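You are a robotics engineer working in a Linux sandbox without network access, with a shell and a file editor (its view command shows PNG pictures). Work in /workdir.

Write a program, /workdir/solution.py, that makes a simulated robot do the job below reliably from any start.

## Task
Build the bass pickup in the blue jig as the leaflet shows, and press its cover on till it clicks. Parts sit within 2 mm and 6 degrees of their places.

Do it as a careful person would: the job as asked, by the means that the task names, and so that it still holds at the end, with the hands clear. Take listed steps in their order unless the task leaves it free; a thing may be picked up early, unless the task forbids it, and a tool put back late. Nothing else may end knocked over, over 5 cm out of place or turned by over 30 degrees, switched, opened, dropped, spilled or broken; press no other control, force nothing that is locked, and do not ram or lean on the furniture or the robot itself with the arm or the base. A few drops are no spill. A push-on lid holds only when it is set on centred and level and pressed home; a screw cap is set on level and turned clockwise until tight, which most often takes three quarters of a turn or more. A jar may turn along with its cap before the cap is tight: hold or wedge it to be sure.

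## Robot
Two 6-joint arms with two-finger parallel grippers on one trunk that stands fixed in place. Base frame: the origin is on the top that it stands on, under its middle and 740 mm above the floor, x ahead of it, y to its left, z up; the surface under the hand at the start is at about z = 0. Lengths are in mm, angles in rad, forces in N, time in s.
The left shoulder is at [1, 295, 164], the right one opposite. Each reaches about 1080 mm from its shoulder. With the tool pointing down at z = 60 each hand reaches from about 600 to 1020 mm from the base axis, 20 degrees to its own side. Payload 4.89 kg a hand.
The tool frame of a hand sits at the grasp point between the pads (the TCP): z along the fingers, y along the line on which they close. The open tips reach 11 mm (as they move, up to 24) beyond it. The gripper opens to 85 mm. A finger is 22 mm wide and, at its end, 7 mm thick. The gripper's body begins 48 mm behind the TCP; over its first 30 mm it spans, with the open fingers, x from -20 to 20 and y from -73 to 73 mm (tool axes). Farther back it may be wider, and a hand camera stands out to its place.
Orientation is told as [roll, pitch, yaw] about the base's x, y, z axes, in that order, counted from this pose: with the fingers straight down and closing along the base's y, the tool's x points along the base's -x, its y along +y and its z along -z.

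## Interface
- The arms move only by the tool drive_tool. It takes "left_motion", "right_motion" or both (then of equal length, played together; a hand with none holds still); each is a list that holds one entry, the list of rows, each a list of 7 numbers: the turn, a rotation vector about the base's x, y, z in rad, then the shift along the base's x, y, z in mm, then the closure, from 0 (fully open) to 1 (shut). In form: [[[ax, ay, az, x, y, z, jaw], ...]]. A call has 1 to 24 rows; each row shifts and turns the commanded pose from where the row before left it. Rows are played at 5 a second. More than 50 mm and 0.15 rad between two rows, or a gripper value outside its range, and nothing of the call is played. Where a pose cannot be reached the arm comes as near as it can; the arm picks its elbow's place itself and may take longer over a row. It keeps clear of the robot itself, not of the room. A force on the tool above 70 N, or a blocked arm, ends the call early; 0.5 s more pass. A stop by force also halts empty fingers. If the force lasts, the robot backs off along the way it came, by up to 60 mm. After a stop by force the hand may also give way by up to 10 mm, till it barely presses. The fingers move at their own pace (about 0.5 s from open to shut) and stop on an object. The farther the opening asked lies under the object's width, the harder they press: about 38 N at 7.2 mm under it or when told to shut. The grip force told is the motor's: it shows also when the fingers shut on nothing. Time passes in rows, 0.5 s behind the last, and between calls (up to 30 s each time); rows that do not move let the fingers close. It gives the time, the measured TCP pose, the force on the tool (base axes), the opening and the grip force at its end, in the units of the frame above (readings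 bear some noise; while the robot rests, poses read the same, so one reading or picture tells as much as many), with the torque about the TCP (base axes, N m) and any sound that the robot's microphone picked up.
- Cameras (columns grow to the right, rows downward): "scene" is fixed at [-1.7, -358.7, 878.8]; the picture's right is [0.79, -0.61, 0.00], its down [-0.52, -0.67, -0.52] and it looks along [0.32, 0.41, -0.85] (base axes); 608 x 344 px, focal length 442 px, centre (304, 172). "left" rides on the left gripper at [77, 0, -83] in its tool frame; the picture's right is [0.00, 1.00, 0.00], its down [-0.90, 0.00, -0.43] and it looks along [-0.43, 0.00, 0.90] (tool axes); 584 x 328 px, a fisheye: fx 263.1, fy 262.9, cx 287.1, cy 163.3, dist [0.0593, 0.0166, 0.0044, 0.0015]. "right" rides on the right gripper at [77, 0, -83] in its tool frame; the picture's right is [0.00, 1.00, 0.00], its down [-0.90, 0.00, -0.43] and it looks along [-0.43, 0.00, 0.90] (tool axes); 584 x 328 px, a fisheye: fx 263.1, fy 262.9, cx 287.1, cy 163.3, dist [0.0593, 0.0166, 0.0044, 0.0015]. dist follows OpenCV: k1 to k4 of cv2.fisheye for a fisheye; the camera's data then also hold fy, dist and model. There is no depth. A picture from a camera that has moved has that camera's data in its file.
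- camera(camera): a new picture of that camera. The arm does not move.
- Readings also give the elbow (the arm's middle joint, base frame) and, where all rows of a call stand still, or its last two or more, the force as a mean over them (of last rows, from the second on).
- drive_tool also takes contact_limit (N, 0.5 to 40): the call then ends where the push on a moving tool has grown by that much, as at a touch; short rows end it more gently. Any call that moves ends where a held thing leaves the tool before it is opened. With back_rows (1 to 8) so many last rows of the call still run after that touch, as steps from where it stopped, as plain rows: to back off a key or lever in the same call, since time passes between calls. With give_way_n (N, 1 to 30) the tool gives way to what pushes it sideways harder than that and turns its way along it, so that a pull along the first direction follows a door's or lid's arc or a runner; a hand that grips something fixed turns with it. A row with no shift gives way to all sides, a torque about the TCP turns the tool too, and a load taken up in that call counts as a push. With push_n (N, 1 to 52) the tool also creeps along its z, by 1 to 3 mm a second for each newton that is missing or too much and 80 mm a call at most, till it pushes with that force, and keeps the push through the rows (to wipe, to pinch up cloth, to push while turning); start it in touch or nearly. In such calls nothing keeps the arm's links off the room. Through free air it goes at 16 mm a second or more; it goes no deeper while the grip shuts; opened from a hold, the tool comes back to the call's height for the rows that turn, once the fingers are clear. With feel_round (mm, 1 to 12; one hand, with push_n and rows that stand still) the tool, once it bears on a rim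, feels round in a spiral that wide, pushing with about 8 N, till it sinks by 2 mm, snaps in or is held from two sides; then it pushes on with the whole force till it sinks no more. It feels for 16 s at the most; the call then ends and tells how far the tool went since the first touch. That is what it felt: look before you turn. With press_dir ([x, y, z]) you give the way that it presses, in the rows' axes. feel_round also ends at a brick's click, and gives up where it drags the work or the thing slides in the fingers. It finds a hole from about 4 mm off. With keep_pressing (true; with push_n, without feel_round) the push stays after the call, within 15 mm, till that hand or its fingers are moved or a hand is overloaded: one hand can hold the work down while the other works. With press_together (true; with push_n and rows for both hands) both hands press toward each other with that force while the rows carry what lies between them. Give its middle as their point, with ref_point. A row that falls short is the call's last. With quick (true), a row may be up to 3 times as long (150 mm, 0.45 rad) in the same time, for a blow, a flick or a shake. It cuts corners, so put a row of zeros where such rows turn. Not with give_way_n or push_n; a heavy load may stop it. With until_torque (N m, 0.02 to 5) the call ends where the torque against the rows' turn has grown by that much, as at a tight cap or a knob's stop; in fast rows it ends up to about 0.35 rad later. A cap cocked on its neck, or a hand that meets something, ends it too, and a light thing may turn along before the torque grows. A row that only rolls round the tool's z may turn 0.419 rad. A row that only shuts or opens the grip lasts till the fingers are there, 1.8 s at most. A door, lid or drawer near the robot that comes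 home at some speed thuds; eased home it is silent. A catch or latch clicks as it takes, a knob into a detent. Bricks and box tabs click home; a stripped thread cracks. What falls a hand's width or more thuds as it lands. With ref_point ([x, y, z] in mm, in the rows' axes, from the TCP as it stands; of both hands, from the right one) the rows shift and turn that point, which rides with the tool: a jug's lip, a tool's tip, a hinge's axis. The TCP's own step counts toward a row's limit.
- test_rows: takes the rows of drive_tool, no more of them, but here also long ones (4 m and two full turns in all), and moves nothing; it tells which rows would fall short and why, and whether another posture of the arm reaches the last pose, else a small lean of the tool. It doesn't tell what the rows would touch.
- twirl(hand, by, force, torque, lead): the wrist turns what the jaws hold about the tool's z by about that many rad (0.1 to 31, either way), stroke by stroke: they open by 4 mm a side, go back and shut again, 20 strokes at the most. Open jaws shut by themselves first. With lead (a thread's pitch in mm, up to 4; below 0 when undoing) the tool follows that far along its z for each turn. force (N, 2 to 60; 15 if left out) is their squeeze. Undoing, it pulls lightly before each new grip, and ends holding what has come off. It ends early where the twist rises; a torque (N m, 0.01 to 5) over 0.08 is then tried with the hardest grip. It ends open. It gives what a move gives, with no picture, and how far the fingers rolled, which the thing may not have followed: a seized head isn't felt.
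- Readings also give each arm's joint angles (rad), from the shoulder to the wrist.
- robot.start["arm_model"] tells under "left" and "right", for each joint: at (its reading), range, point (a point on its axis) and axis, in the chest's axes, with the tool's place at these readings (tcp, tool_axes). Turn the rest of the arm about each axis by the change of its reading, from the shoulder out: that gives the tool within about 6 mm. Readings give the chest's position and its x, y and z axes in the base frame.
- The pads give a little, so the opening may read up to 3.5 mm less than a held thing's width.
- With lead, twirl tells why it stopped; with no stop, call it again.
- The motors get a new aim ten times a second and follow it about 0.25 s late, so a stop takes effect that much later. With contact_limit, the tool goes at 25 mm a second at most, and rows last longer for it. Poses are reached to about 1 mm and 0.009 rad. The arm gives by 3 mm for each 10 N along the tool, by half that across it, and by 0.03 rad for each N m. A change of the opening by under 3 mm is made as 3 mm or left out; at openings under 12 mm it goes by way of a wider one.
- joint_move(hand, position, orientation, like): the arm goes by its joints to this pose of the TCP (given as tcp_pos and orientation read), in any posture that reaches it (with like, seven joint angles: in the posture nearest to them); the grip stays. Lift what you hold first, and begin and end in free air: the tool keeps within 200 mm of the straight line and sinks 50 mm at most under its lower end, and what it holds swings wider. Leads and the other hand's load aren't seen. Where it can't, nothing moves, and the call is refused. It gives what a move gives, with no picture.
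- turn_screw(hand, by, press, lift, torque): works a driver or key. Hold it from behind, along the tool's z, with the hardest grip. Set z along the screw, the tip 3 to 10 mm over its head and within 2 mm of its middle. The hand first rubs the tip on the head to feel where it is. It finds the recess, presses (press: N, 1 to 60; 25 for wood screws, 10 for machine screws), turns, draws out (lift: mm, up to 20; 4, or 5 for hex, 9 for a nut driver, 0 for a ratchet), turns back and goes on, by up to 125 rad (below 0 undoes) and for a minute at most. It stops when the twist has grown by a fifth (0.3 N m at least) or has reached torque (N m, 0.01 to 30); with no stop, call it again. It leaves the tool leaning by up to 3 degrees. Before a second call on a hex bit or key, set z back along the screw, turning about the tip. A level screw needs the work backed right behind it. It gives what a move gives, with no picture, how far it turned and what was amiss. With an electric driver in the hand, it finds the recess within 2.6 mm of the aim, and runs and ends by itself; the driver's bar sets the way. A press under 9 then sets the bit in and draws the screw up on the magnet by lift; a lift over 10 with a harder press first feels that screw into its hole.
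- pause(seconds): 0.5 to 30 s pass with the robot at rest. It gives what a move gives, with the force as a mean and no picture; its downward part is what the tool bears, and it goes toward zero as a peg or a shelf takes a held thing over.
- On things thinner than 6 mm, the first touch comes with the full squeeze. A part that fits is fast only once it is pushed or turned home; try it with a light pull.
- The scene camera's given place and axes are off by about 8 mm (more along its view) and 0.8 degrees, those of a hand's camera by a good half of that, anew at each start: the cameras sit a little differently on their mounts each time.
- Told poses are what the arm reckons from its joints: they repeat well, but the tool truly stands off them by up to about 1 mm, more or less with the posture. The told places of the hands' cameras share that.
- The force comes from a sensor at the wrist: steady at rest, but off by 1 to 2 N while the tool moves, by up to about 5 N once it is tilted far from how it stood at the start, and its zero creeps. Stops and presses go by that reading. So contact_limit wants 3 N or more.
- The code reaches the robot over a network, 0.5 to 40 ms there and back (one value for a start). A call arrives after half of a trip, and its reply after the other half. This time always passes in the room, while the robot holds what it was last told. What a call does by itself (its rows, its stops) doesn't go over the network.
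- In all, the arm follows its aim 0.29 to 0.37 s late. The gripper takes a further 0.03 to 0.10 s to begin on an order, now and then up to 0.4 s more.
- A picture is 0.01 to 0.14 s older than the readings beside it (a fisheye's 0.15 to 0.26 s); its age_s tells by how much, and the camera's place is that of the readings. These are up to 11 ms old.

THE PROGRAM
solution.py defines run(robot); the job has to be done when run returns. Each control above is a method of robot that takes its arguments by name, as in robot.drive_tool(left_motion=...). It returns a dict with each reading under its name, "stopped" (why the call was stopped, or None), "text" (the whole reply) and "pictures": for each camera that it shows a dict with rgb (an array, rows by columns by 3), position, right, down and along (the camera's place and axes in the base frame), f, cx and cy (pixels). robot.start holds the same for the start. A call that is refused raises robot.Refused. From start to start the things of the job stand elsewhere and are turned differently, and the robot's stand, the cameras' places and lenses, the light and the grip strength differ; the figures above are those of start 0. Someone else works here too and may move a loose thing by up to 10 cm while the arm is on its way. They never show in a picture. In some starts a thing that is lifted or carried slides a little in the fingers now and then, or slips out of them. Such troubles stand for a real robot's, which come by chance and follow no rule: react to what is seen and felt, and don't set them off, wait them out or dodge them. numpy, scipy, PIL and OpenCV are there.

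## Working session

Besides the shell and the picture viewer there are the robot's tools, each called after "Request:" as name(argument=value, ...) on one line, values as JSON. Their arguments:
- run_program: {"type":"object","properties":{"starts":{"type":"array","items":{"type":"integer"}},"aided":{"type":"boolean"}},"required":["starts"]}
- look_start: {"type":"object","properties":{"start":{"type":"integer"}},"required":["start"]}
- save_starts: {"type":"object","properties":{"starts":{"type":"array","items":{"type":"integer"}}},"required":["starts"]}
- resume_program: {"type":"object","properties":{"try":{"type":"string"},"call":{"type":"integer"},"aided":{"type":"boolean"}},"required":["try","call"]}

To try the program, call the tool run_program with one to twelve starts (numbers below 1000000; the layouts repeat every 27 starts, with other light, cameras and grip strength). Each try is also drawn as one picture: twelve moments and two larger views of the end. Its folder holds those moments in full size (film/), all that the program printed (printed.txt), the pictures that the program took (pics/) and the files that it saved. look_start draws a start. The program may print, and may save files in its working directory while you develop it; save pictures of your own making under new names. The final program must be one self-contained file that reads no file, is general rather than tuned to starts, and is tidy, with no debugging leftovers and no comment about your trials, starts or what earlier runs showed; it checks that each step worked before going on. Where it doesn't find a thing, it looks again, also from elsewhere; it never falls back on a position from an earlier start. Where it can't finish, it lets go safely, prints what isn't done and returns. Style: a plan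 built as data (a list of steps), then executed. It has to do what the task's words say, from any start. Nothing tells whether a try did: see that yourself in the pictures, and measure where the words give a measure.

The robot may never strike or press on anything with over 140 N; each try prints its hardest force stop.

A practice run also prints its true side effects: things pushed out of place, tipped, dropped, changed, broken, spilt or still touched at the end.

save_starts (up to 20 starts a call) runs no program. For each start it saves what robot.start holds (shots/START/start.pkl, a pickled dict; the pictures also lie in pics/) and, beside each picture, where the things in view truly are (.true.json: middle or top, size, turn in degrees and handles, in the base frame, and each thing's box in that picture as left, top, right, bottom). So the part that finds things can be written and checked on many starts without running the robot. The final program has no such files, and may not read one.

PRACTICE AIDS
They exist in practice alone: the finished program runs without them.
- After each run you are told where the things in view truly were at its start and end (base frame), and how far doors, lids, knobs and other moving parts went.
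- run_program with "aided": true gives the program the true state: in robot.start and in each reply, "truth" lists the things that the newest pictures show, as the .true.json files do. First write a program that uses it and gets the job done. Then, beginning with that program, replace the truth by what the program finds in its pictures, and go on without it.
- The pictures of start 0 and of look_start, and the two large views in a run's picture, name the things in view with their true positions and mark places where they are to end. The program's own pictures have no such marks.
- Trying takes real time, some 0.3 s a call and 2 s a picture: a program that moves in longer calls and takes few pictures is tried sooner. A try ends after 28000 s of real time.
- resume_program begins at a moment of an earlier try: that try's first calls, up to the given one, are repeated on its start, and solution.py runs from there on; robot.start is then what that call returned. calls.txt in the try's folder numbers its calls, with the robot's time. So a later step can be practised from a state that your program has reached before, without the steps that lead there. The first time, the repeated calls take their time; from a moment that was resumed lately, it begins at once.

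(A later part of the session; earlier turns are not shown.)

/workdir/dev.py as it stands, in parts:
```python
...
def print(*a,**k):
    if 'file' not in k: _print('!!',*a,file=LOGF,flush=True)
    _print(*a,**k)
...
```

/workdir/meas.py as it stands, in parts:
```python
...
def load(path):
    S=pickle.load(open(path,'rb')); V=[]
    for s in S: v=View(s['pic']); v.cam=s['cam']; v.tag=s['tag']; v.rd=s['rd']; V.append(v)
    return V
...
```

View /workdir/runs/031_start201/film.png

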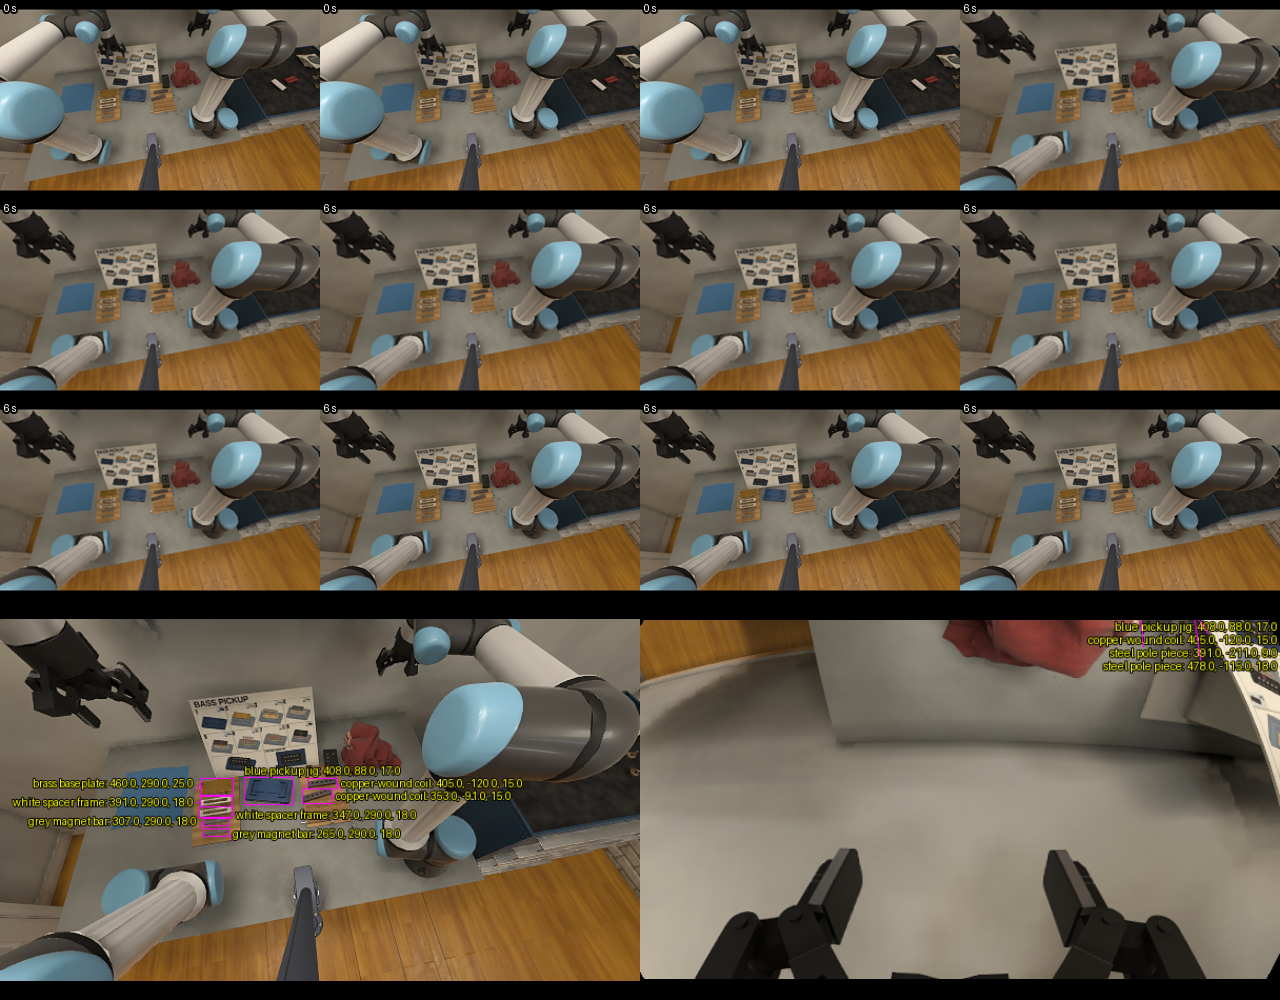

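```bash
cd /workdir; cat rep.py | head -80; python - <<'E'
import pickle,glob
for f in sorted(glob.glob('shots/*/start.pkl'))[:70]:
    s=pickle.load(open(f,'rb'))
    print(f.split('/')[1], int(f.split('/')[1])%27, [round(x) for x in s['right_tcp_pos']], [round(x,2) for x in s['right_orientation']],[round(x,2) for x in s['right_joint angles']], [round(x) for x in s['left_tcp_pos']], [round(x,2) for x in s['left_orientation']])
E
```

```text
"""replay helpers"""
from offrun import *
import os,warnings
warnings.filterwarnings('ignore')
SHAPES={s.name:s for s in (JIG,PLATE,SPACER,MAGNET,COIL,COVER,POLE,TRAYS,FURNITURE,LEAFLET,BENCH_TOP,TRUNK,ARM_FOOT)}
class Run:
    def __init__(s,d):
        s.d=d if '/' in d else 'runs/'+d
        s.cams=[int(l.split()[0]) for l in open(s.d+'/calls.txt') if 'camera' in l]
        s.fs=[x for x in sorted(glob.glob(s.d+'/pics/*.png'),key=lambda f:int(f.split('/')[-1].split('_')[0])) if '/000_' not in x]
        s.rig=Rig(Fake(pickle.load(open('shots/0/start.pkl','rb'))))
        for n,a in s.rig.arms.items():
            if os.path.exists(f'{s.d}/pics/000_{n}.png'): a.tint=tint_of(load_pic(f'{s.d}/pics/000_{n}.png'))
        s.L=pickle.load(open(s.d+'/vlog.pkl','rb')) if os.path.exists(s.d+'/vlog.pkl') else []
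        for e in s.L: s.rig.arms[e['arm']].mount=e['mount']
    def state(s,k):
        class U(pickle.Unpickler):
            def persistent_load(u,p): return None if p=='robot' else SHAPES[p[1:]] if p[0]=='S' else globals()[p[1:]]
        job=U(open(f'{s.d}/state{k:02d}.pkl','rb')).load()
        for v in job.views: v.rgb=cv2.imdecode(v.rgb,1).astype(np.float32)
        if not hasattr(job.rig,'cloth'):
            job.rig.cloth=[t for t in job.rig.loose if t.shape.name=='cloth']; job.rig.loose=[t for t in job.rig.loose if t.shape.name!='cloth']; job.faint=[]; job.rig.set_bench(job.rig.bench.frame)
        for n,a in job.rig.arms.items():
            if a.calibrated: s.rig.arms[n].mount=a.mount
        return job
    def V(s,c,opening=85):
        f=s.fs[s.cams.index(c)]; return View(load_pic(f),s.rig.arms[f[:-4].split('_')[-1]],opening)
    def E(s,c):
        e=[e for e in s.L if e['call']==c][-1]; v,T=view_of(s.d,e,s.rig); return e,v,T
0 0 [424, -213, 300] [0.0, 0.0, 0.0] [0.19, -0.22, 0.0, 1.89, 1.66, 1.57, 0.19] [368, 126, 350] [0.0, -0.0, -0.01]
1 1 [560, -381, 276] [-0.0, 0.0, 0.0] [-0.19, -0.01, 0.0, 1.76, 1.75, 1.57, -0.19] [386, 40, 317] [0.0, 0.0, -0.0]
10 10 [418, -226, 316] [0.0, 0.0, 0.0] [0.16, -0.26, 0.0, 1.87, 1.62, 1.57, 0.16] [367, 127, 337] [0.0, 0.0, 0.0]
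1000 1 [554, -483, 290] [0.0, 0.0, -0.0] [-0.4, -0.02, 0.0, 1.74, 1.72, 1.57, -0.4] [463, 103, 321] [0.0, 0.0, 0.0]
1001 2 [353, -161, 319] [0.0, 0.0, 0.0] [0.37, -0.3, 0.0, 1.89, 1.59, 1.57, 0.37] [543, 140, 284] [-0.0, 0.0, 0.0]
1002 3 [462, -319, 310] [0.0, 0.0, 0.0] [-0.08, -0.24, 0.0, 1.87, 1.63, 1.57, -0.08] [525, 198, 293] [0.0, 0.0, 0.0]
1003 4 [491, -527, 247] [0.0, 0.0, 0.0] [-0.55, -0.13, 0.0, 1.95, 1.82, 1.57, -0.55] [386, -45, 348] [-0.0, -0.0, 0.0]
1004 5 [573, -466, 264] [0.0, 0.0, 0.0] [-0.35, 0.04, 0.0, 1.75, 1.78, 1.57, -0.35] [385, 52, 353] [0.0, 0.0, 0.0]
1005 6 [610, -380, 276] [-0.0, 0.0, 0.0] [-0.17, 0.12, 0.0, 1.63, 1.75, 1.57, -0.17] [386, 41, 329] [0.0, 0.0, 0.0]
1006 7 [165, -805, 292] [0.0, 0.0, 0.0] [-1.65, -0.27, 0.0, 1.94, 1.67, 1.57, -1.65] [474, -27, 266] [0.0, 0.0, 0.0]
1007 8 [374, -418, 355] [0.0, 0.0, 0.0] [-0.43, -0.5, 0.0, 1.92, 1.42, 1.57, -0.43] [384, -57, 288] [0.0, 0.0, 0.0]
1008 9 [518, -325, 254] [0.0, 0.0, -0.0] [-0.09, -0.08, 0.0, 1.88, 1.81, 1.57, -0.08] [550, 111, 282] [0.0, -0.0, -0.0]
1009 10 [401, -254, 319] [0.0, 0.0, 0.0] [0.09, -0.33, 0.0, 1.92, 1.58, 1.57, 0.09] [365, 133, 343] [-0.0, 0.0, 0.0]
1010 11 [486, -280, 296] [0.0, 0.0, -0.0] [0.02, -0.14, 0.0, 1.83, 1.69, 1.57, 0.02] [456, 132, 305] [0.0, 0.0, 0.0]
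1011 12 [566, -406, 292] [0.0, -0.0, -0.0] [-0.24, -0.0, 0.0, 1.71, 1.71, 1.57, -0.24] [387, 36, 317] [0.0, 0.0, 0.0]
1012 13 [500, -403, 261] [0.0, 0.0, 0.0] [-0.27, -0.15, 0.0, 1.93, 1.78, 1.57, -0.27] [458, 124, 337] [0.0, 0.0, -0.0]
1013 14 [419, -224, 297] [-0.0, 0.0, 0.0] [0.17, -0.25, 0.0, 1.91, 1.67, 1.57, 0.16] [373, 110, 298] [0.0, 0.0, 0.0]
1014 15 [344, -180, 329] [0.0, 0.0, 0.0] [0.33, -0.35, 0.0, 1.9, 1.55, 1.57, 0.33] [355, 159, 329] [0.0, -0.0, 0.0]
1015 16 [390, -270, 332] [0.0, 0.0, 0.0] [0.05, -0.37, 0.0, 1.91, 1.53, 1.57, 0.05] [540, 152, 256] [0.0, 0.0, 0.0]
1016 17 [508, -239, 254] [0.0, -0.0, -0.0] [0.1, -0.04, 0.0, 1.85, 1.81, 1.57, 0.1] [538, 160, 249] [0.0, 0.0, -0.0]
1017 18 [359, -147, 323] [0.01, 0.0, 0.0] [0.4, -0.26, 0.0, 1.86, 1.59, 1.56, 0.4] [362, 142, 345] [0.0, 0.0, 0.0]
1018 19 [361, -144, 327] [0.0, 0.0, 0.0] [0.41, -0.26, 0.0, 1.84, 1.59, 1.57, 0.41] [526, 196, 249] [0.0, -0.0, 0.0]
1019 20 [431, -359, 318] [0.0, -0.0, 0.0] [-0.2, -0.34, 0.0, 1.92, 1.59, 1.57, -0.2] [554, 88, 246] [-0.0, -0.0, 0.0]
1020 21 [410, -383, 338] [0.0, -0.0, -0.0] [-0.28, -0.4, 0.0, 1.91, 1.51, 1.57, -0.28] [473, 40, 300] [0.0, 0.0, 0.0]
1021 22 [433, -357, 334] [0.0, -0.0, -0.0] [-0.2, -0.33, 0.0, 1.88, 1.55, 1.57, -0.19] [464, 101, 338] [0.0, -0.0, 0.0]
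1022 23 [369, -299, 308] [0.0, 0.0, 0.0] [-0.04, -0.46, 0.0, 2.02, 1.56, 1.57, -0.04] [471, 61, 284] [0.0, 0.0, 0.0]
1023 24 [409, -242, 306] [0.0, 0.0, 0.0] [0.12, -0.29, 0.0, 1.92, 1.63, 1.57, 0.12] [524, 201, 248] [0.0, 0.0, -0.0]
1024 25 [419, -222, 311] [0.0, 0.0, 0.0] [0.17, -0.25, 0.0, 1.88, 1.63, 1.57, 0.17] [351, 166, 349] [-0.0, 0.0, 0.0]
1025 26 [557, -388, 252] [0.0, 0.0, 0.0] [-0.21, -0.0, 0.0, 1.82, 1.81, 1.57, -0.21] [554, 91, 260] [0.0, 0.0, 0.0]
1026 0 [491, -269, 274] [0.0, 0.0, 0.0] [0.04, -0.12, 0.0, 1.87, 1.75, 1.57, 0.04] [379, 85, 329] [0.0, 0.0, 0.0]
1027 1 [456, -327, 322] [0.0, -0.0, 0.0] [-0.1, -0.26, 0.0, 1.85, 1.6, 1.57, -0.1] [469, 70, 292] [0.0, 0.0, 0.0]
1028 2 [480, -291, 293] [0.0, 0.0, 0.0] [-0.01, -0.17, 0.0, 1.86, 1.7, 1.57, -0.01] [375, 102, 334] [0.0, 0.0, 0.0]
1029 3 [419, -223, 324] [0.0, -0.0, -0.0] [0.17, -0.25, 0.0, 1.85, 1.6, 1.57, 0.17] [553, 95, 277] [0.0, -0.0, 0.0]
1030 4 [279, -758, 252] [0.0, 0.0, 0.0] [-1.34, -0.24, 0.0, 2.03, 1.78, 1.57, -1.34] [594, -23, 272] [0.0, 0.0, 0.0]
1031 5 [444, -342, 309] [0.0, 0.0, 0.0] [-0.15, -0.29, 0.0, 1.91, 1.62, 1.57, -0.15] [616, 121, 247] [0.0, 0.0, 0.0]
1032 6 [399, -258, 345] [0.0, 0.0, 0.0] [0.08, -0.34, 0.0, 1.85, 1.51, 1.57, 0.08] [385, 49, 340] [-0.0, 0.0, 0.0]
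1033 7 [140, -786, 352] [0.0, 0.0, 0.0] [-1.72, -0.34, 0.0, 1.83, 1.49, 1.57, -1.72] [465, -93, 288] [0.0, 0.0, -0.0]
1034 8 [310, -783, 258] [0.0, 0.0, 0.0] [-1.28, -0.15, 0.0, 1.94, 1.79, 1.57, -1.28] [386, -41, 300] [0.0, 0.0, 0.0]
1035 9 [448, -338, 333] [0.0, 0.0, 0.0] [-0.14, -0.28, 0.0, 1.85, 1.56, 1.57, -0.14] [615, 93, 280] [0.0, 0.0, 0.0]
1036 10 [405, -248, 310] [0.0, 0.0, 0.0] [0.11, -0.31, 0.0, 1.92, 1.61, 1.57, 0.11] [529, 188, 287] [0.0, 0.0, 0.0]
1037 11 [484, -284, 294] [0.0, 0.0, -0.0] [0.01, -0.15, 0.0, 1.85, 1.7, 1.57, 0.01] [467, 83, 324] [0.0, 0.0, 0.0]
1038 12 [619, -519, 278] [0.0, 0.0, 0.0] [-0.41, 0.15, 0.0, 1.58, 1.74, 1.57, -0.41] [460, 118, 333] [0.0, 0.0, -0.0]
1039 13 [607, -398, 259] [0.0, 0.0, -0.0] [-0.21, 0.11, 0.0, 1.68, 1.79, 1.57, -0.21] [557, 68, 284] [0.0, 0.0, 0.0]
1040 14 [345, -179, 342] [0.0, -0.0, 0.0] [0.34, -0.34, 0.0, 1.87, 1.52, 1.57, 0.34] [526, 194, 263] [0.0, 0.0, 0.0]
1041 15 [548, -232, 282] [0.0, 0.0, 0.0] [0.11, 0.04, 0.0, 1.69, 1.74, 1.57, 0.11] [350, 168, 305] [-0.0, -0.0, -0.0]
1042 16 [504, -245, 264] [0.0, 0.0, 0.0] [0.09, -0.06, 0.0, 1.84, 1.78, 1.57, 0.09] [383, 64, 309] [0.0, 0.0, 0.0]
1043 17 [490, -274, 248] [0.0, 0.0, 0.0] [0.03, -0.11, 0.0, 1.93, 1.82, 1.57, 0.03] [372, 112, 299] [0.0, 0.0, 0.0]
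1044 18 [358, -151, 310] [0.0, 0.0, 0.0] [0.39, -0.27, 0.0, 1.9, 1.63, 1.57, 0.39] [454, 138, 294] [0.0, 0.0, 0.0]
1045 19 [354, -160, 305] [0.0, 0.0, 0.0] [0.37, -0.29, 0.0, 1.93, 1.63, 1.57, 0.37] [356, 154, 333] [0.0, 0.0, 0.0]
1046 20 [599, -521, 303] [0.0, 0.0, -0.0] [-0.43, 0.1, 0.0, 1.58, 1.68, 1.57, -0.43] [458, 123, 316] [0.0, 0.0, -0.0]
1047 21 [443, -344, 348] [0.0, -0.0, 0.0] [-0.15, -0.3, 0.0, 1.82, 1.52, 1.57, -0.15] [468, 75, 295] [0.0, 0.0, 0.0]
1048 22 [443, -344, 303] [0.0, 0.0, 0.0] [-0.15, -0.3, 0.0, 1.93, 1.64, 1.57, -0.15] [470, 70, 297] [0.0, 0.0, 0.0]
1049 23 [637, -477, 283] [0.0, 0.0, -0.0] [-0.33, 0.18, 0.0, 1.54, 1.72, 1.57, -0.33] [597, 178, 278] [0.0, 0.0, 0.0]
1050 24 [498, -258, 257] [0.0, 0.0, -0.0] [0.07, -0.08, 0.0, 1.88, 1.8, 1.57, 0.07] [381, 74, 348] [0.0, 0.0, -0.0]
1051 25 [367, -127, 324] [0.0, 0.0, 0.0] [0.44, -0.21, 0.0, 1.81, 1.6, 1.57, 0.44] [355, 158, 329] [0.0, -0.0, 0.0]
1052 26 [422, -219, 304] [0.0, -0.0, -0.0] [0.18, -0.24, 0.0, 1.89, 1.65, 1.57, 0.18] [374, 103, 349] [0.0, 0.0, 0.0]
1053 0 [643, -331, 275] [0.0, 0.0, 0.0] [-0.08, 0.21, 0.0, 1.53, 1.73, 1.57, -0.08] [547, 126, 254] [0.0, 0.0, 0.0]
1054 1 [556, -480, 259] [0.0, 0.0, 0.0] [-0.39, -0.0, 0.0, 1.8, 1.8, 1.57, -0.39] [468, 82, 334] [0.0, 0.0, 0.0]
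1055 2 [490, -274, 289] [0.0, 0.0, -0.0] [0.03, -0.13, 0.0, 1.84, 1.71, 1.57, 0.03] [372, 112, 324] [0.0, 0.0, -0.0]
1056 3 [425, -211, 344] [0.0, 0.0, 0.0] [0.19, -0.22, 0.0, 1.77, 1.55, 1.57, 0.2] [604, 194, 281] [0.0, 0.0, 0.0]
1057 4 [301, -774, 328] [-0.0, 0.0, 0.0] [-1.29, -0.2, 0.0, 1.8, 1.6, 1.57, -1.29] [388, -27, 335] [0.0, 0.0, 0.0]
11 11 [486, -279, 276] [0.0, 0.0, 0.0] [0.02, -0.14, 0.0, 1.88, 1.75, 1.57, 0.02] [557, 66, 285] [0.0, 0.0, 0.0]
114 6 [521, -374, 259] [-0.0, -0.0, 0.0] [-0.19, -0.09, 0.0, 1.89, 1.79, 1.57, -0.19] [640, 95, 249] [0.0, 0.0, 0.0]
117 9 [467, -311, 325] [0.0, 0.0, 0.0] [-0.06, -0.22, 0.0, 1.82, 1.6, 1.57, -0.06] [623, 144, 280] [0.0, 0.0, 0.0]
12 12 [465, -388, 333] [-0.0, -0.0, 0.0] [-0.26, -0.26, 0.0, 1.83, 1.57, 1.57, -0.26] [543, 140, 285] [0.0, 0.0, -0.0]
13 13 [653, -443, 282] [0.0, 0.0, -0.0] [-0.27, 0.21, 0.0, 1.5, 1.71, 1.57, -0.27] [386, 39, 325] [0.0, 0.0, 0.0]
14 14 [518, -214, 282] [0.0, 0.0, 0.0] [0.15, -0.01, 0.0, 1.74, 1.74, 1.57, 0.15] [518, 215, 269] [0.0, 0.0, -0.0]
15 15 [510, -232, 282] [0.0, -0.0, 0.0] [0.12, -0.04, 0.0, 1.78, 1.74, 1.57, 0.12] [345, 180, 334] [0.0, -0.0, -0.0]
16 16 [390, -270, 353] [-0.0, 0.0, 0.0] [0.05, -0.37, 0.0, 1.85, 1.48, 1.57, 0.05] [383, 61, 351] [0.0, 0.0, 0.0]
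17 17 [394, -264, 337] [0.0, 0.0, 0.0] [0.07, -0.36, 0.0, 1.89, 1.53, 1.57, 0.07] [376, 97, 300] [0.0, 0.0, 0.0]
```

```bash
cd /workdir; grep -v 'test:' runs/031_start193/log.txt | head -120 | cut -c1-230 | tail -75
```

```text
   pole piece [ 304.33 -368.19    4.75   90.     92.01]
   pole piece [ 292.98 -170.51    9.5     0.      0.      0.  ]
   pole piece [ 353.98 -354.34   17.49    0.      0.      0.  ]
   pole piece [ 294.8  -412.19    9.5     0.      0.      0.  ]
   pole piece [ 330.15 -399.51    9.5     0.      0.      0.  ]
   pole piece [ 387.65 -369.69    9.5     0.      0.      0.  ]
   pole piece [ 234.3  -408.51    9.5     0.      0.      0.  ]
   pole piece [ 258.65 -168.99    4.75   90.     87.99]
bench [364.62 -65.54  -0.01  -0.     0.    -0.04] cloth [array([ 419., -714.,    0.,  671., -378.,  162.])]
== 0 baseplate after call 78 t=125.1 cpu=47
   #80 r n10 d [196.25 275.7    5.51]  -> [460.3 139.7  75.8] [  -2    0 1566] F [ 0.2 -0.4  0.1] w 70.1  
 grasp right at [460.45 139.67  14.45  -0.22   0.17  89.85] cost 1.5 [460.39 139.71  30.46  -0.22   0.17  89.85] 58.0 70.0 True
 confirm #81 baseplate True [460.19 139.67  14.52  -0.21   0.12  89.91] 0.96
   #82 r n1 d [ -0.21  -0.04 -20.03]  -> [460.5 139.9  55.6] [  -2    0 1566] F [0.6 0.4 0.4] w 70.1  
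   #83 r n5 d [ -0.07  -0.08 -18.02] co=5 -> [460.5 140.   37.5] [  -2    0 1566] F [ 0.5 -0.3  1. ] w 70.1  
   #84 r n6 d [-0.09 -0.1  -6.99] co=4.0 -> [460.4 139.9  30.4] [  -2    0 1566] F [-0.5 -0.1  0.8] w 70.1  
   #85 r n1 d [0. 0. 0.]  -> [460.2 139.9  30.5] [  -9    2 1573] F [-0.2 -0.1  0.5] w 57.9  
   #86 r n3 d [0. 0. 8.]  -> [460.3 139.7  38.4] [  -9    2 1573] F [-0.1  0.3 -2. ] w 57.9  
   #87 r n3 d [ 0.  0. 32.]  -> [460.  139.8  70.8] [  -9    2 1573] F [ 0.4  0.2 -1.5] w 57.9  
 DROP at row 3
   #90 r n6 d [-93.29 -56.4   -0.05]  -> [367.5  83.4  70.7] [ -5   5 782] F [0.4 0.4 0.7] w 49.9 it left the tool (practice) 
!! baseplate: the baseplate slipped out of the fingers
   #91 r n3 d [ 0.  0. 25.]  -> [367.2  83.4  96. ] [ -5   3 782] F [-0.3  0.3  0.6] w 49.9  
   #93 r n10 d [23.94 -0.28  2.13]  -> [390.9  83.5  98.4] [  4 245   5] F [-0.4  0.3  0.3] w 85.1  
   #96 r n14 d [-3.79 88.9  -0.13]  -> [388.1 172.3  98. ] [   5  250 1572] F [-0.8  0.   0.2] w 85.1  
   #99 r n24 d [  -0.24 -178.02   -0.01]  -> [387.4  -4.7  97.8] [    0   250 -1569] F [ 0.9 -0.5  0.1] w 85.1  
   #100 r n1 d [0. 0. 0.]  -> [387.3  -4.6  97.7] [    0   249 -1567] F [ 0.8 -0.5  0.1] w 85.1  
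 seek baseplate missing 0  [423.76 115.24  18.23   5.76   2.47  72.29] 0.91
 search baseplate [367.36  83.15  54.72] missing 0 [array([423.76, 115.24,  18.23,   5.76,   2.47,  72.29])]
   #103 r n8 d [ 59.42 168.12  -7.43]  -> [446.5 162.5  90.8] [  -98   -40 -1878] F [-0.3 -0.2  0.6] w 40.0  
 grasp right at [423.76 115.24  18.23   5.76   2.47  72.29] cost 6.7 [ 441.88  162.19   45.71   -5.76   -2.47 -107.71] 27.6 39.6 True
 confirm #104 baseplate True [423.75 114.24  18.22   5.78   2.36  72.73] 0.93
   #105 r n1 d [ -2.47  -1.11 -19.9 ]  -> [444.9 161.7  71.2] [  -98   -40 -1876] F [-0.1  0.4  0.9] w 40.0  
   #106 r n5 d [ -2.15  -0.23 -18.06] co=5 -> [442.8 161.4  53. ] [  -98   -40 -1869] F [ 0.6 -0.2  0.4] w 40.0  
   #107 r n6 d [-0.92 -0.09 -7.03] co=4.0 -> [441.8 161.8  45.8] [  -98   -40 -1869] F [-0.3  0.1  0.5] w 40.0  
   #108 r n1 d [0. 0. 0.]  -> [441.8 161.8  45.8] [  -98   -40 -1869] F [ 0.  -0.2  0.6] w 28.0  
   #109 r n3 d [0. 0. 8.]  -> [441.3 161.5  54. ] [ -100   -43 -1869] F [ 0.4  0.1 -1.2] w 28.0  
   #110 r n3 d [ 0.  0. 32.]  -> [441.6 161.7  86.1] [ -100   -43 -1869] F [-0.4 -0.2 -1.6] w 28.0  
   #112 r n19 d [-185.   -128.63   -1.61]  -> [256.2  32.8  84.6] [ -4   0 258] F [ 0.3  1.  -1.3] w 28.0  
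   #114 r n4 d [ 9.  9. 18.]  -> [264.9  40.9 102.3] [ -4  -2 258] F [-0.2  0.1 -1.3] w 28.0  
 slide? [0.39 0.06] [ 51.34  -0.03 -29.59  -0.01   0.87   0.03] taken [ 49.62   0.   -29.77   0.    -0.05   0.  ]
 sight #115 grip [ 50.11  -0.02 -29.68  -0.     0.02   0.02] ag 0.19 jig [ 326.53  -35.88   -0.06    0.      0.01 -164.96] 0.82 off seat [-10.88 -89.82  44.34  -0.3   -0.13 179.84]
   #116 r n7 d [ 12.81 -90.45 -26.28]  -> [277.6 -48.8  76. ] [ -2   0 260] F [ 0.7  0.8 -1.1] w 28.0  
   #117 r n4 d [ 0.15 -0.02 -6.07] co=6 -> [277.5 -48.7  70.2] [ -2   0 260] F [ 0.4  0.5 -0.7] w 28.0  
   #119 r n4 d [ 9.  9. 18.]  -> [286.6 -39.6  87.8] [ -2   0 260] F [-0.3 -0.3 -1.6] w 28.0  
 slide? [0.39 0.52] [ 48.68  -0.01 -29.63  -0.02  -0.09   0.05] taken [ 49.62   0.   -29.77   0.    -0.05   0.  ]
 sight #120 grip [ 50.16  -0.   -29.67  -0.     0.03   0.01] ag 0.19 jig [ 326.7   -35.24   -0.12    0.      0.01 -165.1 ] 0.69 off seat [ -10.4    -5.91   29.84   -0.1     0.04 -179.98]
   #121 r n18 d [ -8.64  -8.39 -20.07] co=10 -> [278.7 -47.9  67.9] [ -2   0 260] F [-0.4 -0.2 -0.7] w 28.0  
   #122 r n5 d [-0.15 -0.07 -1.5 ] co=4.0 -> [278.6 -48.1  66.6] [ -2   0 260] F [-0.4 -0.5 -0.6] w 28.0  
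   #123 r n13 d [-0.12 -0.01 -4.56] co=5 -> [278.5 -47.8  62. ] [ -2  -3 260] F [-0.3  0.3  0.2] w 28.0  
   #124 r n7 d [ 0.    0.   -5.03] co=5 -> [279.  -47.6  57.3] [  2   0 265] F [-0.9  1.1  1.8] w 28.0  
 insert True (0, 0) err [-0.92 -0.31 -0.61] [0.11 0.05 0.29] lowest 0.0
   #125 r n2 d [0. 0. 0.]  -> [279.  -47.9  56.2] [  2   0 265] F [ 0.  -0.3  1.2] w 36.0  
   #126 r n3 d [-0.01 -0.01 12.  ]  -> [278.7 -48.   68.8] [  2   0 265] F [ 0.3 -0.3 -0.6] w 36.0  
   #127 r n1 d [ 0.  0. 18.]  -> [278.7 -48.1  86.5] [  2   0 265] F [-0.1  0.5  0. ] w 36.0  
   #128 r n4 d [48.09 12.79  0.  ]  -> [326.9 -35.6  86.7] [  2   0 257] F [-0.7  0.3  0.3] w 0.0  
   #129 r n6 d [ -0.06   0.11 -22.19] co=5 -> [326.6 -35.4  64.9] [  2   0 257] F [-0.1  0.5  1. ] w 0.0  
   #130 r n11 d [  0.     0.   -14.13] co=10 -> [327.  -35.2  54. ] [  2   0 257] F [-2.1 -1.6  9. ] w 0.0  
   #131 r n3 d [ 0.  0. 26.]  -> [326.7 -35.4  77.1] [  2  -1 257] F [ 0.2  0.1 -0.1] w 0.0  
 tamp True [-0.48]
   #132 r n3 d [ 0.  0. 20.]  -> [326.5 -35.6  97.1] [  2  -3 257] F [-0.5  0.   0.2] w 85.1  
 seat #133 True [-0.28  0.17  0.    0.    0.   -0.16] 0.96
== 1 far spacer after call 133 t=203.1 cpu=49
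   #135 r n12 d [ 20.63 175.2  -11.51]  -> [347.7 139.3  84.8] [  -4    2 1569] F [0.2 0.  0.3] w 30.1  
 grasp right at [347.36 139.9   14.06  -0.09  -0.09  89.97] cost 2.2 [347.32 139.86  40.28  -0.09  -0.09  89.97] 24.0 30.5 True
 confirm #136 spacer True [347.48 139.82  14.03  -0.09  -0.06  89.93] 0.96
   #137 r n1 d [  0.02   0.12 -19.88]  -> [347.5 139.6  65.1] [  -4    2 1569] F [ 0.6 -0.1  0.9] w 30.1  
   #138 r n5 d [ -0.     0.07 -17.95] co=5 -> [347.7 139.9  46.7] [  -4    2 1569] F [0.  0.7 0.5] w 30.1  
   #139 r n6 d [-0.07 -0.03 -6.83] co=4.0 -> [347.9 139.8  40.3] [   4   -2 1569] F [0.2 0.4 0.5] w 30.1  
   #140 r n1 d [0. 0. 0.]  -> [347.9 139.8  40.5] [   5   -2 1569] F [0.3 0.8 0.4] w 24.0  
   #141 r n3 d [0. 0. 8.]  -> [347.7 139.8  48.3] [   5   -2 1569] F [-0.4  0.4  0.3] w 24.0  
   #142 r n3 d [ 0.  0. 32.]  -> [347.7 139.6  80.3] [   5   -2 1569] F [0.3 0.1 0. ] w 24.0  
   #144 r n12 d [ -17.73 -187.14   16.87]  -> [329.7 -47.1  97.4] [ -3  -3 262] F [0.1 0.2 0.1] w 24.0  
 sight #145 grip [  0.13   0.11 -26.21  -0.02  -0.16   0.03] ag 0.92 jig [ 326.4   -35.23   -0.15    0.      0.   -165.06] 0.92 off seat [  -0.27   -0.46   41.12   -0.2    -0.37 -179.76]
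 DROP at row 0
```

```bash
cd /workdir; grep -v 'test:' runs/031_start205/log.txt | grep -v '^   #' | cut -c1-260 | tail -60; cat src/5_grips.py
```

```text
   pole piece [ 193.09 -166.11    9.5     0.      0.      0.  ]
   pole piece [226.59  29.57   9.5    0.     0.     0.  ]
   pole piece [344.59  11.72  17.5    0.     0.     0.  ]
   pole piece [ 427.42 -153.11   17.5     0.      0.      0.  ]
   pole piece [ 280.24 -169.28    9.5     0.      0.      0.  ]
   pole piece [ 227.09 -162.43    9.5     0.      0.      0.  ]
   pole piece [ 259.92 -218.61    9.5     0.      0.      0.  ]
bench [315.02 134.87  -0.    -0.     0.    -0.03] cloth [array([ 369., -513.,    0.,  633., -177.,  162.])]
== 0 baseplate after call 66 t=80.6 cpu=44
 grasp right at [410.52 340.19  14.86  -0.09  -0.03  89.87] cost 1.3 [410.5  340.18  30.88  -0.09  -0.03  89.87] 58.0 70.0 True
 confirm #69 baseplate True [410.58 340.12  14.76  -0.09   0.03  89.88] 0.93
 sight #78 grip [  0.4    0.01 -16.24   0.01   0.04  -0.  ] ag 0.93 jig [310.25 135.7   -0.03  -0.    -0.   -90.16] 0.88 off seat [  -0.09   84.5    25.95   -0.23   -0.28 -179.53]
 sight #81 grip [  0.27  -0.07 -16.12   0.    -0.01  -0.02] ag 0.95 jig [310.19 135.69   0.28   0.    -0.02 -89.99] 0.66 off seat [  0.15   0.36  12.17   0.16   0.16 179.77]
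 insert True (0, 0) err [-0.06 -0.11 -0.8 ] [-0.28  0.08  0.27] lowest 0.0
 tamp True [-0.38]
 seat #94 True [-0.09 -0.01 -0.   -0.   -0.    0.15] 0.98
== 1 far spacer after call 94 t=149.3 cpu=45
 grasp right at [341.61 340.28  14.02   0.04  -0.19  90.01] cost 2.2 [341.62 340.19  40.24   0.04  -0.19  90.01] 24.0 30.5 True
 confirm #97 spacer True [341.65 340.37  13.92   0.03  -0.1   89.87] 0.9
 sight #106 grip [  0.56   0.05 -26.06   0.01  -0.05   0.03] ag 0.9 jig [310.65 135.82  -0.08  -0.    -0.02 -89.96] 0.88 off seat [  -0.57   -0.05   40.71   -0.05   -0.11 -179.89]
 sight #109 grip [  0.55   0.06 -26.06   0.    -0.03   0.  ] ag 0.94 jig [310.44 135.58  -0.09  -0.    -0.02 -90.02] 0.86 off seat [  -0.7    -0.26   24.91   -0.04   -0.09 -179.86]
 insert True (0, 0) err [-0.02 -0.06 -0.47] [-0.   -0.17  0.16] lowest 0.0
 tamp True [0.29]
 seat #122 True [ 0.53  0.05 -0.   -0.   -0.   -0.  ] 0.99
== 2 near spacer after call 122 t=187.6 cpu=46
 grasp right at [297.62 340.34  14.16  -0.48   0.12  90.02] cost 1.3 [297.4  340.4   40.38  -0.48   0.12  90.02] 24.0 36.0 True
 confirm #125 spacer True [297.59 340.39  14.07  -0.48   0.19  89.93] 0.86
 sight #134 grip [ -0.21   0.07 -25.93   0.02  -0.2    0.07] ag 0.85 jig [310.49 135.63  -0.2    0.01  -0.01 -89.93] 0.87 off seat [   0.01    0.52   40.22    0.29    0.08 -179.89]
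 sight #137 grip [ -0.22   0.08 -25.94   0.02  -0.19   0.03] ag 0.89 jig [310.45 135.75  -0.17   0.    -0.01 -89.88] 0.83 off seat [  -0.09    0.48   24.91    0.29    0.07 -179.99]
 insert True (0, 0) err [0.06 0.57 4.83] [-0.27  0.03 -0.03] lowest 6.0
 tamp True [0.17]
 seat #150 True [-0.15 -0.02 -0.   -0.   -0.    0.05] 0.95
== 3 far magnet after call 150 t=225.4 cpu=47
 grasp right at [257.43 340.12  14.16  -0.21  -0.21  90.04] cost 0.7 [257.33 340.02  40.66  -0.21  -0.21  90.04] 12.0 24.0 True
 confirm #153 magnet True [257.86 340.65  14.17  -0.21  -0.21  90.04] 1.0
 feel_top 0.63
 DROP at row 5
!! far magnet: the magnet slipped out of the fingers
 tamp False [-3.92]
 seek magnet missing 0  [323.1  241.81   0.36  -0.08   0.46 174.05] 0.57
 search magnet [324.43 135.82  71.1 ] missing 0 [array([323.1 , 241.81,   0.36,  -0.08,   0.46, 174.05])]
 grasp right at [323.1  241.81   0.36  -0.08   0.46 174.05] NONE
 grasp right at [215.2  339.92  13.9    0.66   0.03  89.82] cost 0.7 [215.51 339.93  40.4   -0.66  -0.03 -90.18] 12.0 24.0 True
 confirm #184 magnet True [215.48 339.68  13.93   0.66   0.05  89.96] 1.0
 feel_top 1.07
 sight #197 grip [  0.55   0.   -26.35   0.     0.14  -0.04] ag 0.7 jig [310.8  135.02  -0.24  -0.01  -0.01 -89.84] 0.89 off seat [-0.4  -0.   40.57 -0.05 -0.01 -0.47]
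 sight #200 grip [  0.56  -0.07 -26.39   0.     0.17   0.01] ag 0.76 jig [310.72 134.76  -0.28  -0.02  -0.02 -89.88] 0.83 off seat [ 0.22  0.21 12.14 -0.05  0.04  0.18]
 insert True (0, 0) err [-0.07 -0.11  4.9 ] [-0.04  0.07 -0.42] lowest 5.5
 tamp True [0.19]
 seat #212 True [ 0. -0. -0. -0.  0. -0.] 1.0
== 4 near magnet after call 212 t=324.3 cpu=61
 grasp right at [323.1  241.81   0.36  -0.08   0.46 174.05] NONE
 review magnet missing 0 poles missing 0
 grasp right at [323.1  241.81   0.36  -0.08   0.46 174.05] NONE
 grasp right at [323.1  241.81   0.36  -0.08   0.46 174.05] NONE
 grasp right at [323.1  241.81   0.36  -0.08   0.46 174.05] NONE
 grasp right at [323.1  241.81   0.36  -0.08   0.46 174.05] NONE
!! Stopped: there is no magnet that a hand can take
!! Not done: near magnet, far coil, near coil, far pole piece 1, far pole piece 2, far pole piece 3, far pole piece 4, far pole piece 5, near pole piece 1, near pole piece 2, near pole piece 3, near pole piece 4, near pole piece 5, cover
END calls 214 cpu 64 MB 367
# ---------------------------------------------------------------- choosing grips

# `direct` tells whether a part so held may go straight to its seat.
Grasp = namedtuple("Grasp", "cost hand width opening direct")
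HOVER = 45.0            # how far short of a thing the hand stops to look at it
GRIP_DEPTHS = {PLATE: (5.0, 4.0, 3.3), SPACER: (4.5, 3.0), MAGNET: (4.0, 2.8), COIL: (5.0,), COVER: (11.0, 7.0)}
HALF_TURNS = (np.eye(4), frame(yaw=np.pi))
POLE_REACH = tip_reach(2 * POLE_RADIUS)
STEEPEST = 1.1          # how far the hand leans to take a lying pole piece by its end


def flat_grasps(thing):
    """Sets of ways to take a flat part across its width. It is held near its top, so that the
    fingers leave room for its neighbours in the jig. Where they cannot get under the baseplate's
    thin edge, they take it by the two pins at one of its ends. A part that stands on its side is
    taken across its thickness, and one that leans may be taken from straight above."""
    kind, roll = thing.shape.kind, np.arctan2(thing.frame[2, 1], thing.frame[2, 2])
    top, wide, holds = kind.face[0, 2], width_of(kind), []
    asides = {end * aside for aside in (0, 6, 12, 20, 30, 40, 50) for end in SIDES if aside < kind.high[0]}
    if abs(roll) < 0.95:
        holds += [(2 * rank + abs(aside) / 5, frame(x=aside, z=top - depth), wide, abs(aside) <= 20)
                  for rank, depth in enumerate(GRIP_DEPTHS[kind]) for aside in asides]
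    if kind is PLATE:
        holds += [(6, frame(x=(PIN_X - inward) * end, z=top + 4), 2 * (ROW_Y + PIN_RADIUS), True)
                  for end in SIDES for inward in (2, -3)]
    elif abs(roll) > 0.6:
        flank = frame(z=top / 2, roll=-np.sign(roll) * np.pi / 2)
        holds += [(14 - depth + abs(aside) / 5, flank @ frame(x=aside, z=wide / 2 - depth), top, False)
                  for depth in (6, 3.5) for aside in asides]
    if kind is not PLATE and 0.15 < abs(roll) < 0.95:
        sine, cosine = abs(np.sin(roll)), np.cos(roll)
        plumb = frame(z=top / 2, roll=-roll)
        holds += [(18 - depth + abs(aside) / 5, plumb @ frame(x=aside, z=cosine * (top / 2 - depth) - sine * wide / 2),
                   wide * cosine + top * sine, False) for depth in (4, 2) for aside in asides]
    for (cost, tips, width, direct), turn in itertools.product(holds, HALF_TURNS):
        hand = thing.frame @ tips @ frame(z=tip_reach(width)) @ turn
        yield [Grasp(cost + (play < 8), hand, width, width + play, direct and thing.shape is kind) for play in (12, 6.5)]


def foot_room(x, z, slant):
    """How high the finger tips would stay over the bench if they stood a pole piece on it, whose
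    middle lies at x and z from theirs. Nil at a slant at which the rest of the hand would not."""
    return (POLE_LONG / 2 - 11 * abs(np.sin(slant)) - x * np.sin(slant) - z * np.cos(slant)) * (-1.1 < slant < 0.62)


def pole_grasps(pole):
    """Sets of ways to take a pole piece, one for each attitude of the hand. Best is a grip from above
    on an upright one; next, one by which it can be stood up; last, one by which to lay it elsewhere:
    across it or by both its ends."""
    tilt, bearing = attitude_of(pole.frame)
    upright = tilt < 0.05
    x, z = (ticks.ravel() for ticks in np.meshgrid(np.arange(-16, 16.1), np.arange(-8, 4, 0.5)))
    along = np.linspace(-POLE_LONG / 2, POLE_LONG / 2, 77)
    if upright:
        attitudes = itertools.product(np.arange(16) * np.pi / 8, (0, -0.2, 0.2, -0.42, 0.45, 0.7))
    else:
        attitudes = itertools.product((bearing, bearing + np.pi), np.arange(-0.6, STEEPEST + 0.05, 0.1))
    for yaw, pitch in attitudes:
        slant = wrap(tilt * np.cos(yaw - bearing) - pitch, np.pi)
        on_pad = (abs(x[:, None] + along * np.sin(slant)) < 10) & (z[:, None] + along * np.cos(slant) > 1)
        contact, foot = POLE_LONG * on_pad.mean(1), foot_room(x, z, slant)
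        direct = upright & (abs(slant) < 0.25) & (foot > 10.5)
        costs = np.select([contact < 3, direct, foot > 2, contact > 6],
                          [np.inf, 6 * abs(slant) + abs(contact - 4.2) + 0.2 * abs(x) + 0.3 * (14 - foot).clip(0),
                           10 + 3 * abs(slant) + (6 - contact).clip(0) + (5 - foot).clip(0) + 0.1 * abs(x),
                           26 + 4 * abs(pitch) + 0.3 * (14 - contact).clip(0) + (3 - z).clip(0) + 0.1 * abs(x)], np.inf)
        attitude = frame(*pole.position, pitch=pitch, yaw=yaw)
        yield [Grasp(costs[k] + (play < 8), attitude @ nudge([-x[k], 0, POLE_REACH - z[k], 0, 0, 0]),
                     2 * POLE_RADIUS, 2 * POLE_RADIUS + play, direct[k])
               for k in np.argsort(costs)[:30 if upright else 250] if costs[k] < np.inf for play in (11, 6.5)]
    for side, pitch in itertools.product(SIDES if tilt > 1.5 else (), (0, -0.25, 0.25, 0.5, 0.75)):
        attitude = frame(*pole.position, pitch=pitch, yaw=bearing + side * np.pi / 2)
        yield [Grasp(34 + 4 * abs(pitch) + 0.3 * abs(aside) + high + (play < 8),
                     attitude @ frame(x=aside, z=POLE_REACH + high - 3), POLE_LONG, POLE_LONG + play, False)
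               for aside in (0, -4, 4, -8, 8) for high in (0, 1, 2) for play in (11, 6.5)]


def backed(pose, by):
    """A hand's pose drawn back along its fingers."""
    return np.r_[spot(frame(*pose), (0, 0, by)), pose[3:]]


def rooms_for(grasps, things, spacing):
    """Those of the grasps for which the ends of the fingers have room, each with how much."""
    if not grasps:
        return []
    tips = [apply(grasp.hand, swept_tips(grasp.width, grasp.opening, spacing)) for grasp in grasps]
    rooms = np.minimum.reduceat(gaps(np.vstack(tips), things, 8.0), np.cumsum([0, *map(len, tips[:-1])]))
    return [(grasp, room) for grasp, room in zip(grasps, rooms) if room > 0.4]


def roomy_grasps(thing, others):
    """Of each set of ways to take a thing, the best for which the hand has room."""
    found = []
    near, close = ([other for other in others if gaps(thing.position[None], [other], far)[0] < far] for far in (330, 90))
    for grasps in pole_grasps(thing) if thing.shape is POLE else flat_grasps(thing):
        likely = sorted((grasp.cost + 6 / (1 + room), k, grasp) for k, (grasp, room) in enumerate(rooms_for(grasps, close, 12)))
        roomy = [grasp._replace(cost=grasp.cost + 6 / (1 + room))
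                 for grasp, room in rooms_for([grasp for *_, grasp in likely[:60]], close, 4)]
        for grasp in sorted(roomy, key=lambda grasp: grasp.cost)[:4]:
            points = hand_skin(grasp.opening)
            points = points[points[:, 2] > 9 - POLE_REACH]
            if gaps(apply(grasp.hand, np.vstack([points, points + [0, 0, HOVER / 2]])), near, 8.0).min() > 1:
                found.append(grasp)
                break
    return found


def ways_out(thing, others, bearings):
    """Level shifts, the shortest first, by which a thing would slide to where a hand has room for it."""
    outline = apply(thing.frame, skin(thing.shape.boxes, 6))
    allowed = np.minimum(gaps(outline, others), 0) - 1.2
    ways = [np.array([np.cos(bearing), np.sin(bearing), 0]) for bearing in bearings]
    for length in range(10, 121, 10):
        ways = [way for way in ways if all((gaps(outline + (length + more) * way, others) > allowed).all() for more in (-5, 0, 5))]
        for way in ways:
            if roomy_grasps(Thing(thing.shape, frame(*(length - 5) * way) @ thing.frame), others):
                yield (length + 5) * way


def touches(thing):
    """The frames of an upright hand whose shut finger tips would bear on a thing's top."""
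    outline = apply(thing.frame, skin(thing.shape.boxes[:1] if thing.shape.kind is PLATE else thing.shape.boxes, 3))
    middle = (outline.min(0) + outline.max(0)) / 2
    for aside, turn in itertools.product((0, -4, 4, -7, 7), range(4)):
        hand = frame(*middle[:2], yaw=yaw_of(thing.frame)) @ frame(y=aside, yaw=(turn + 1) * np.pi / 2)
        under = (abs(apply(inv(hand), outline)[:, :2]) < (10, 6)).all(1)
        if under.any():
            yield hand @ frame(z=outline[under, 2].max() + tip_reach(0))
```

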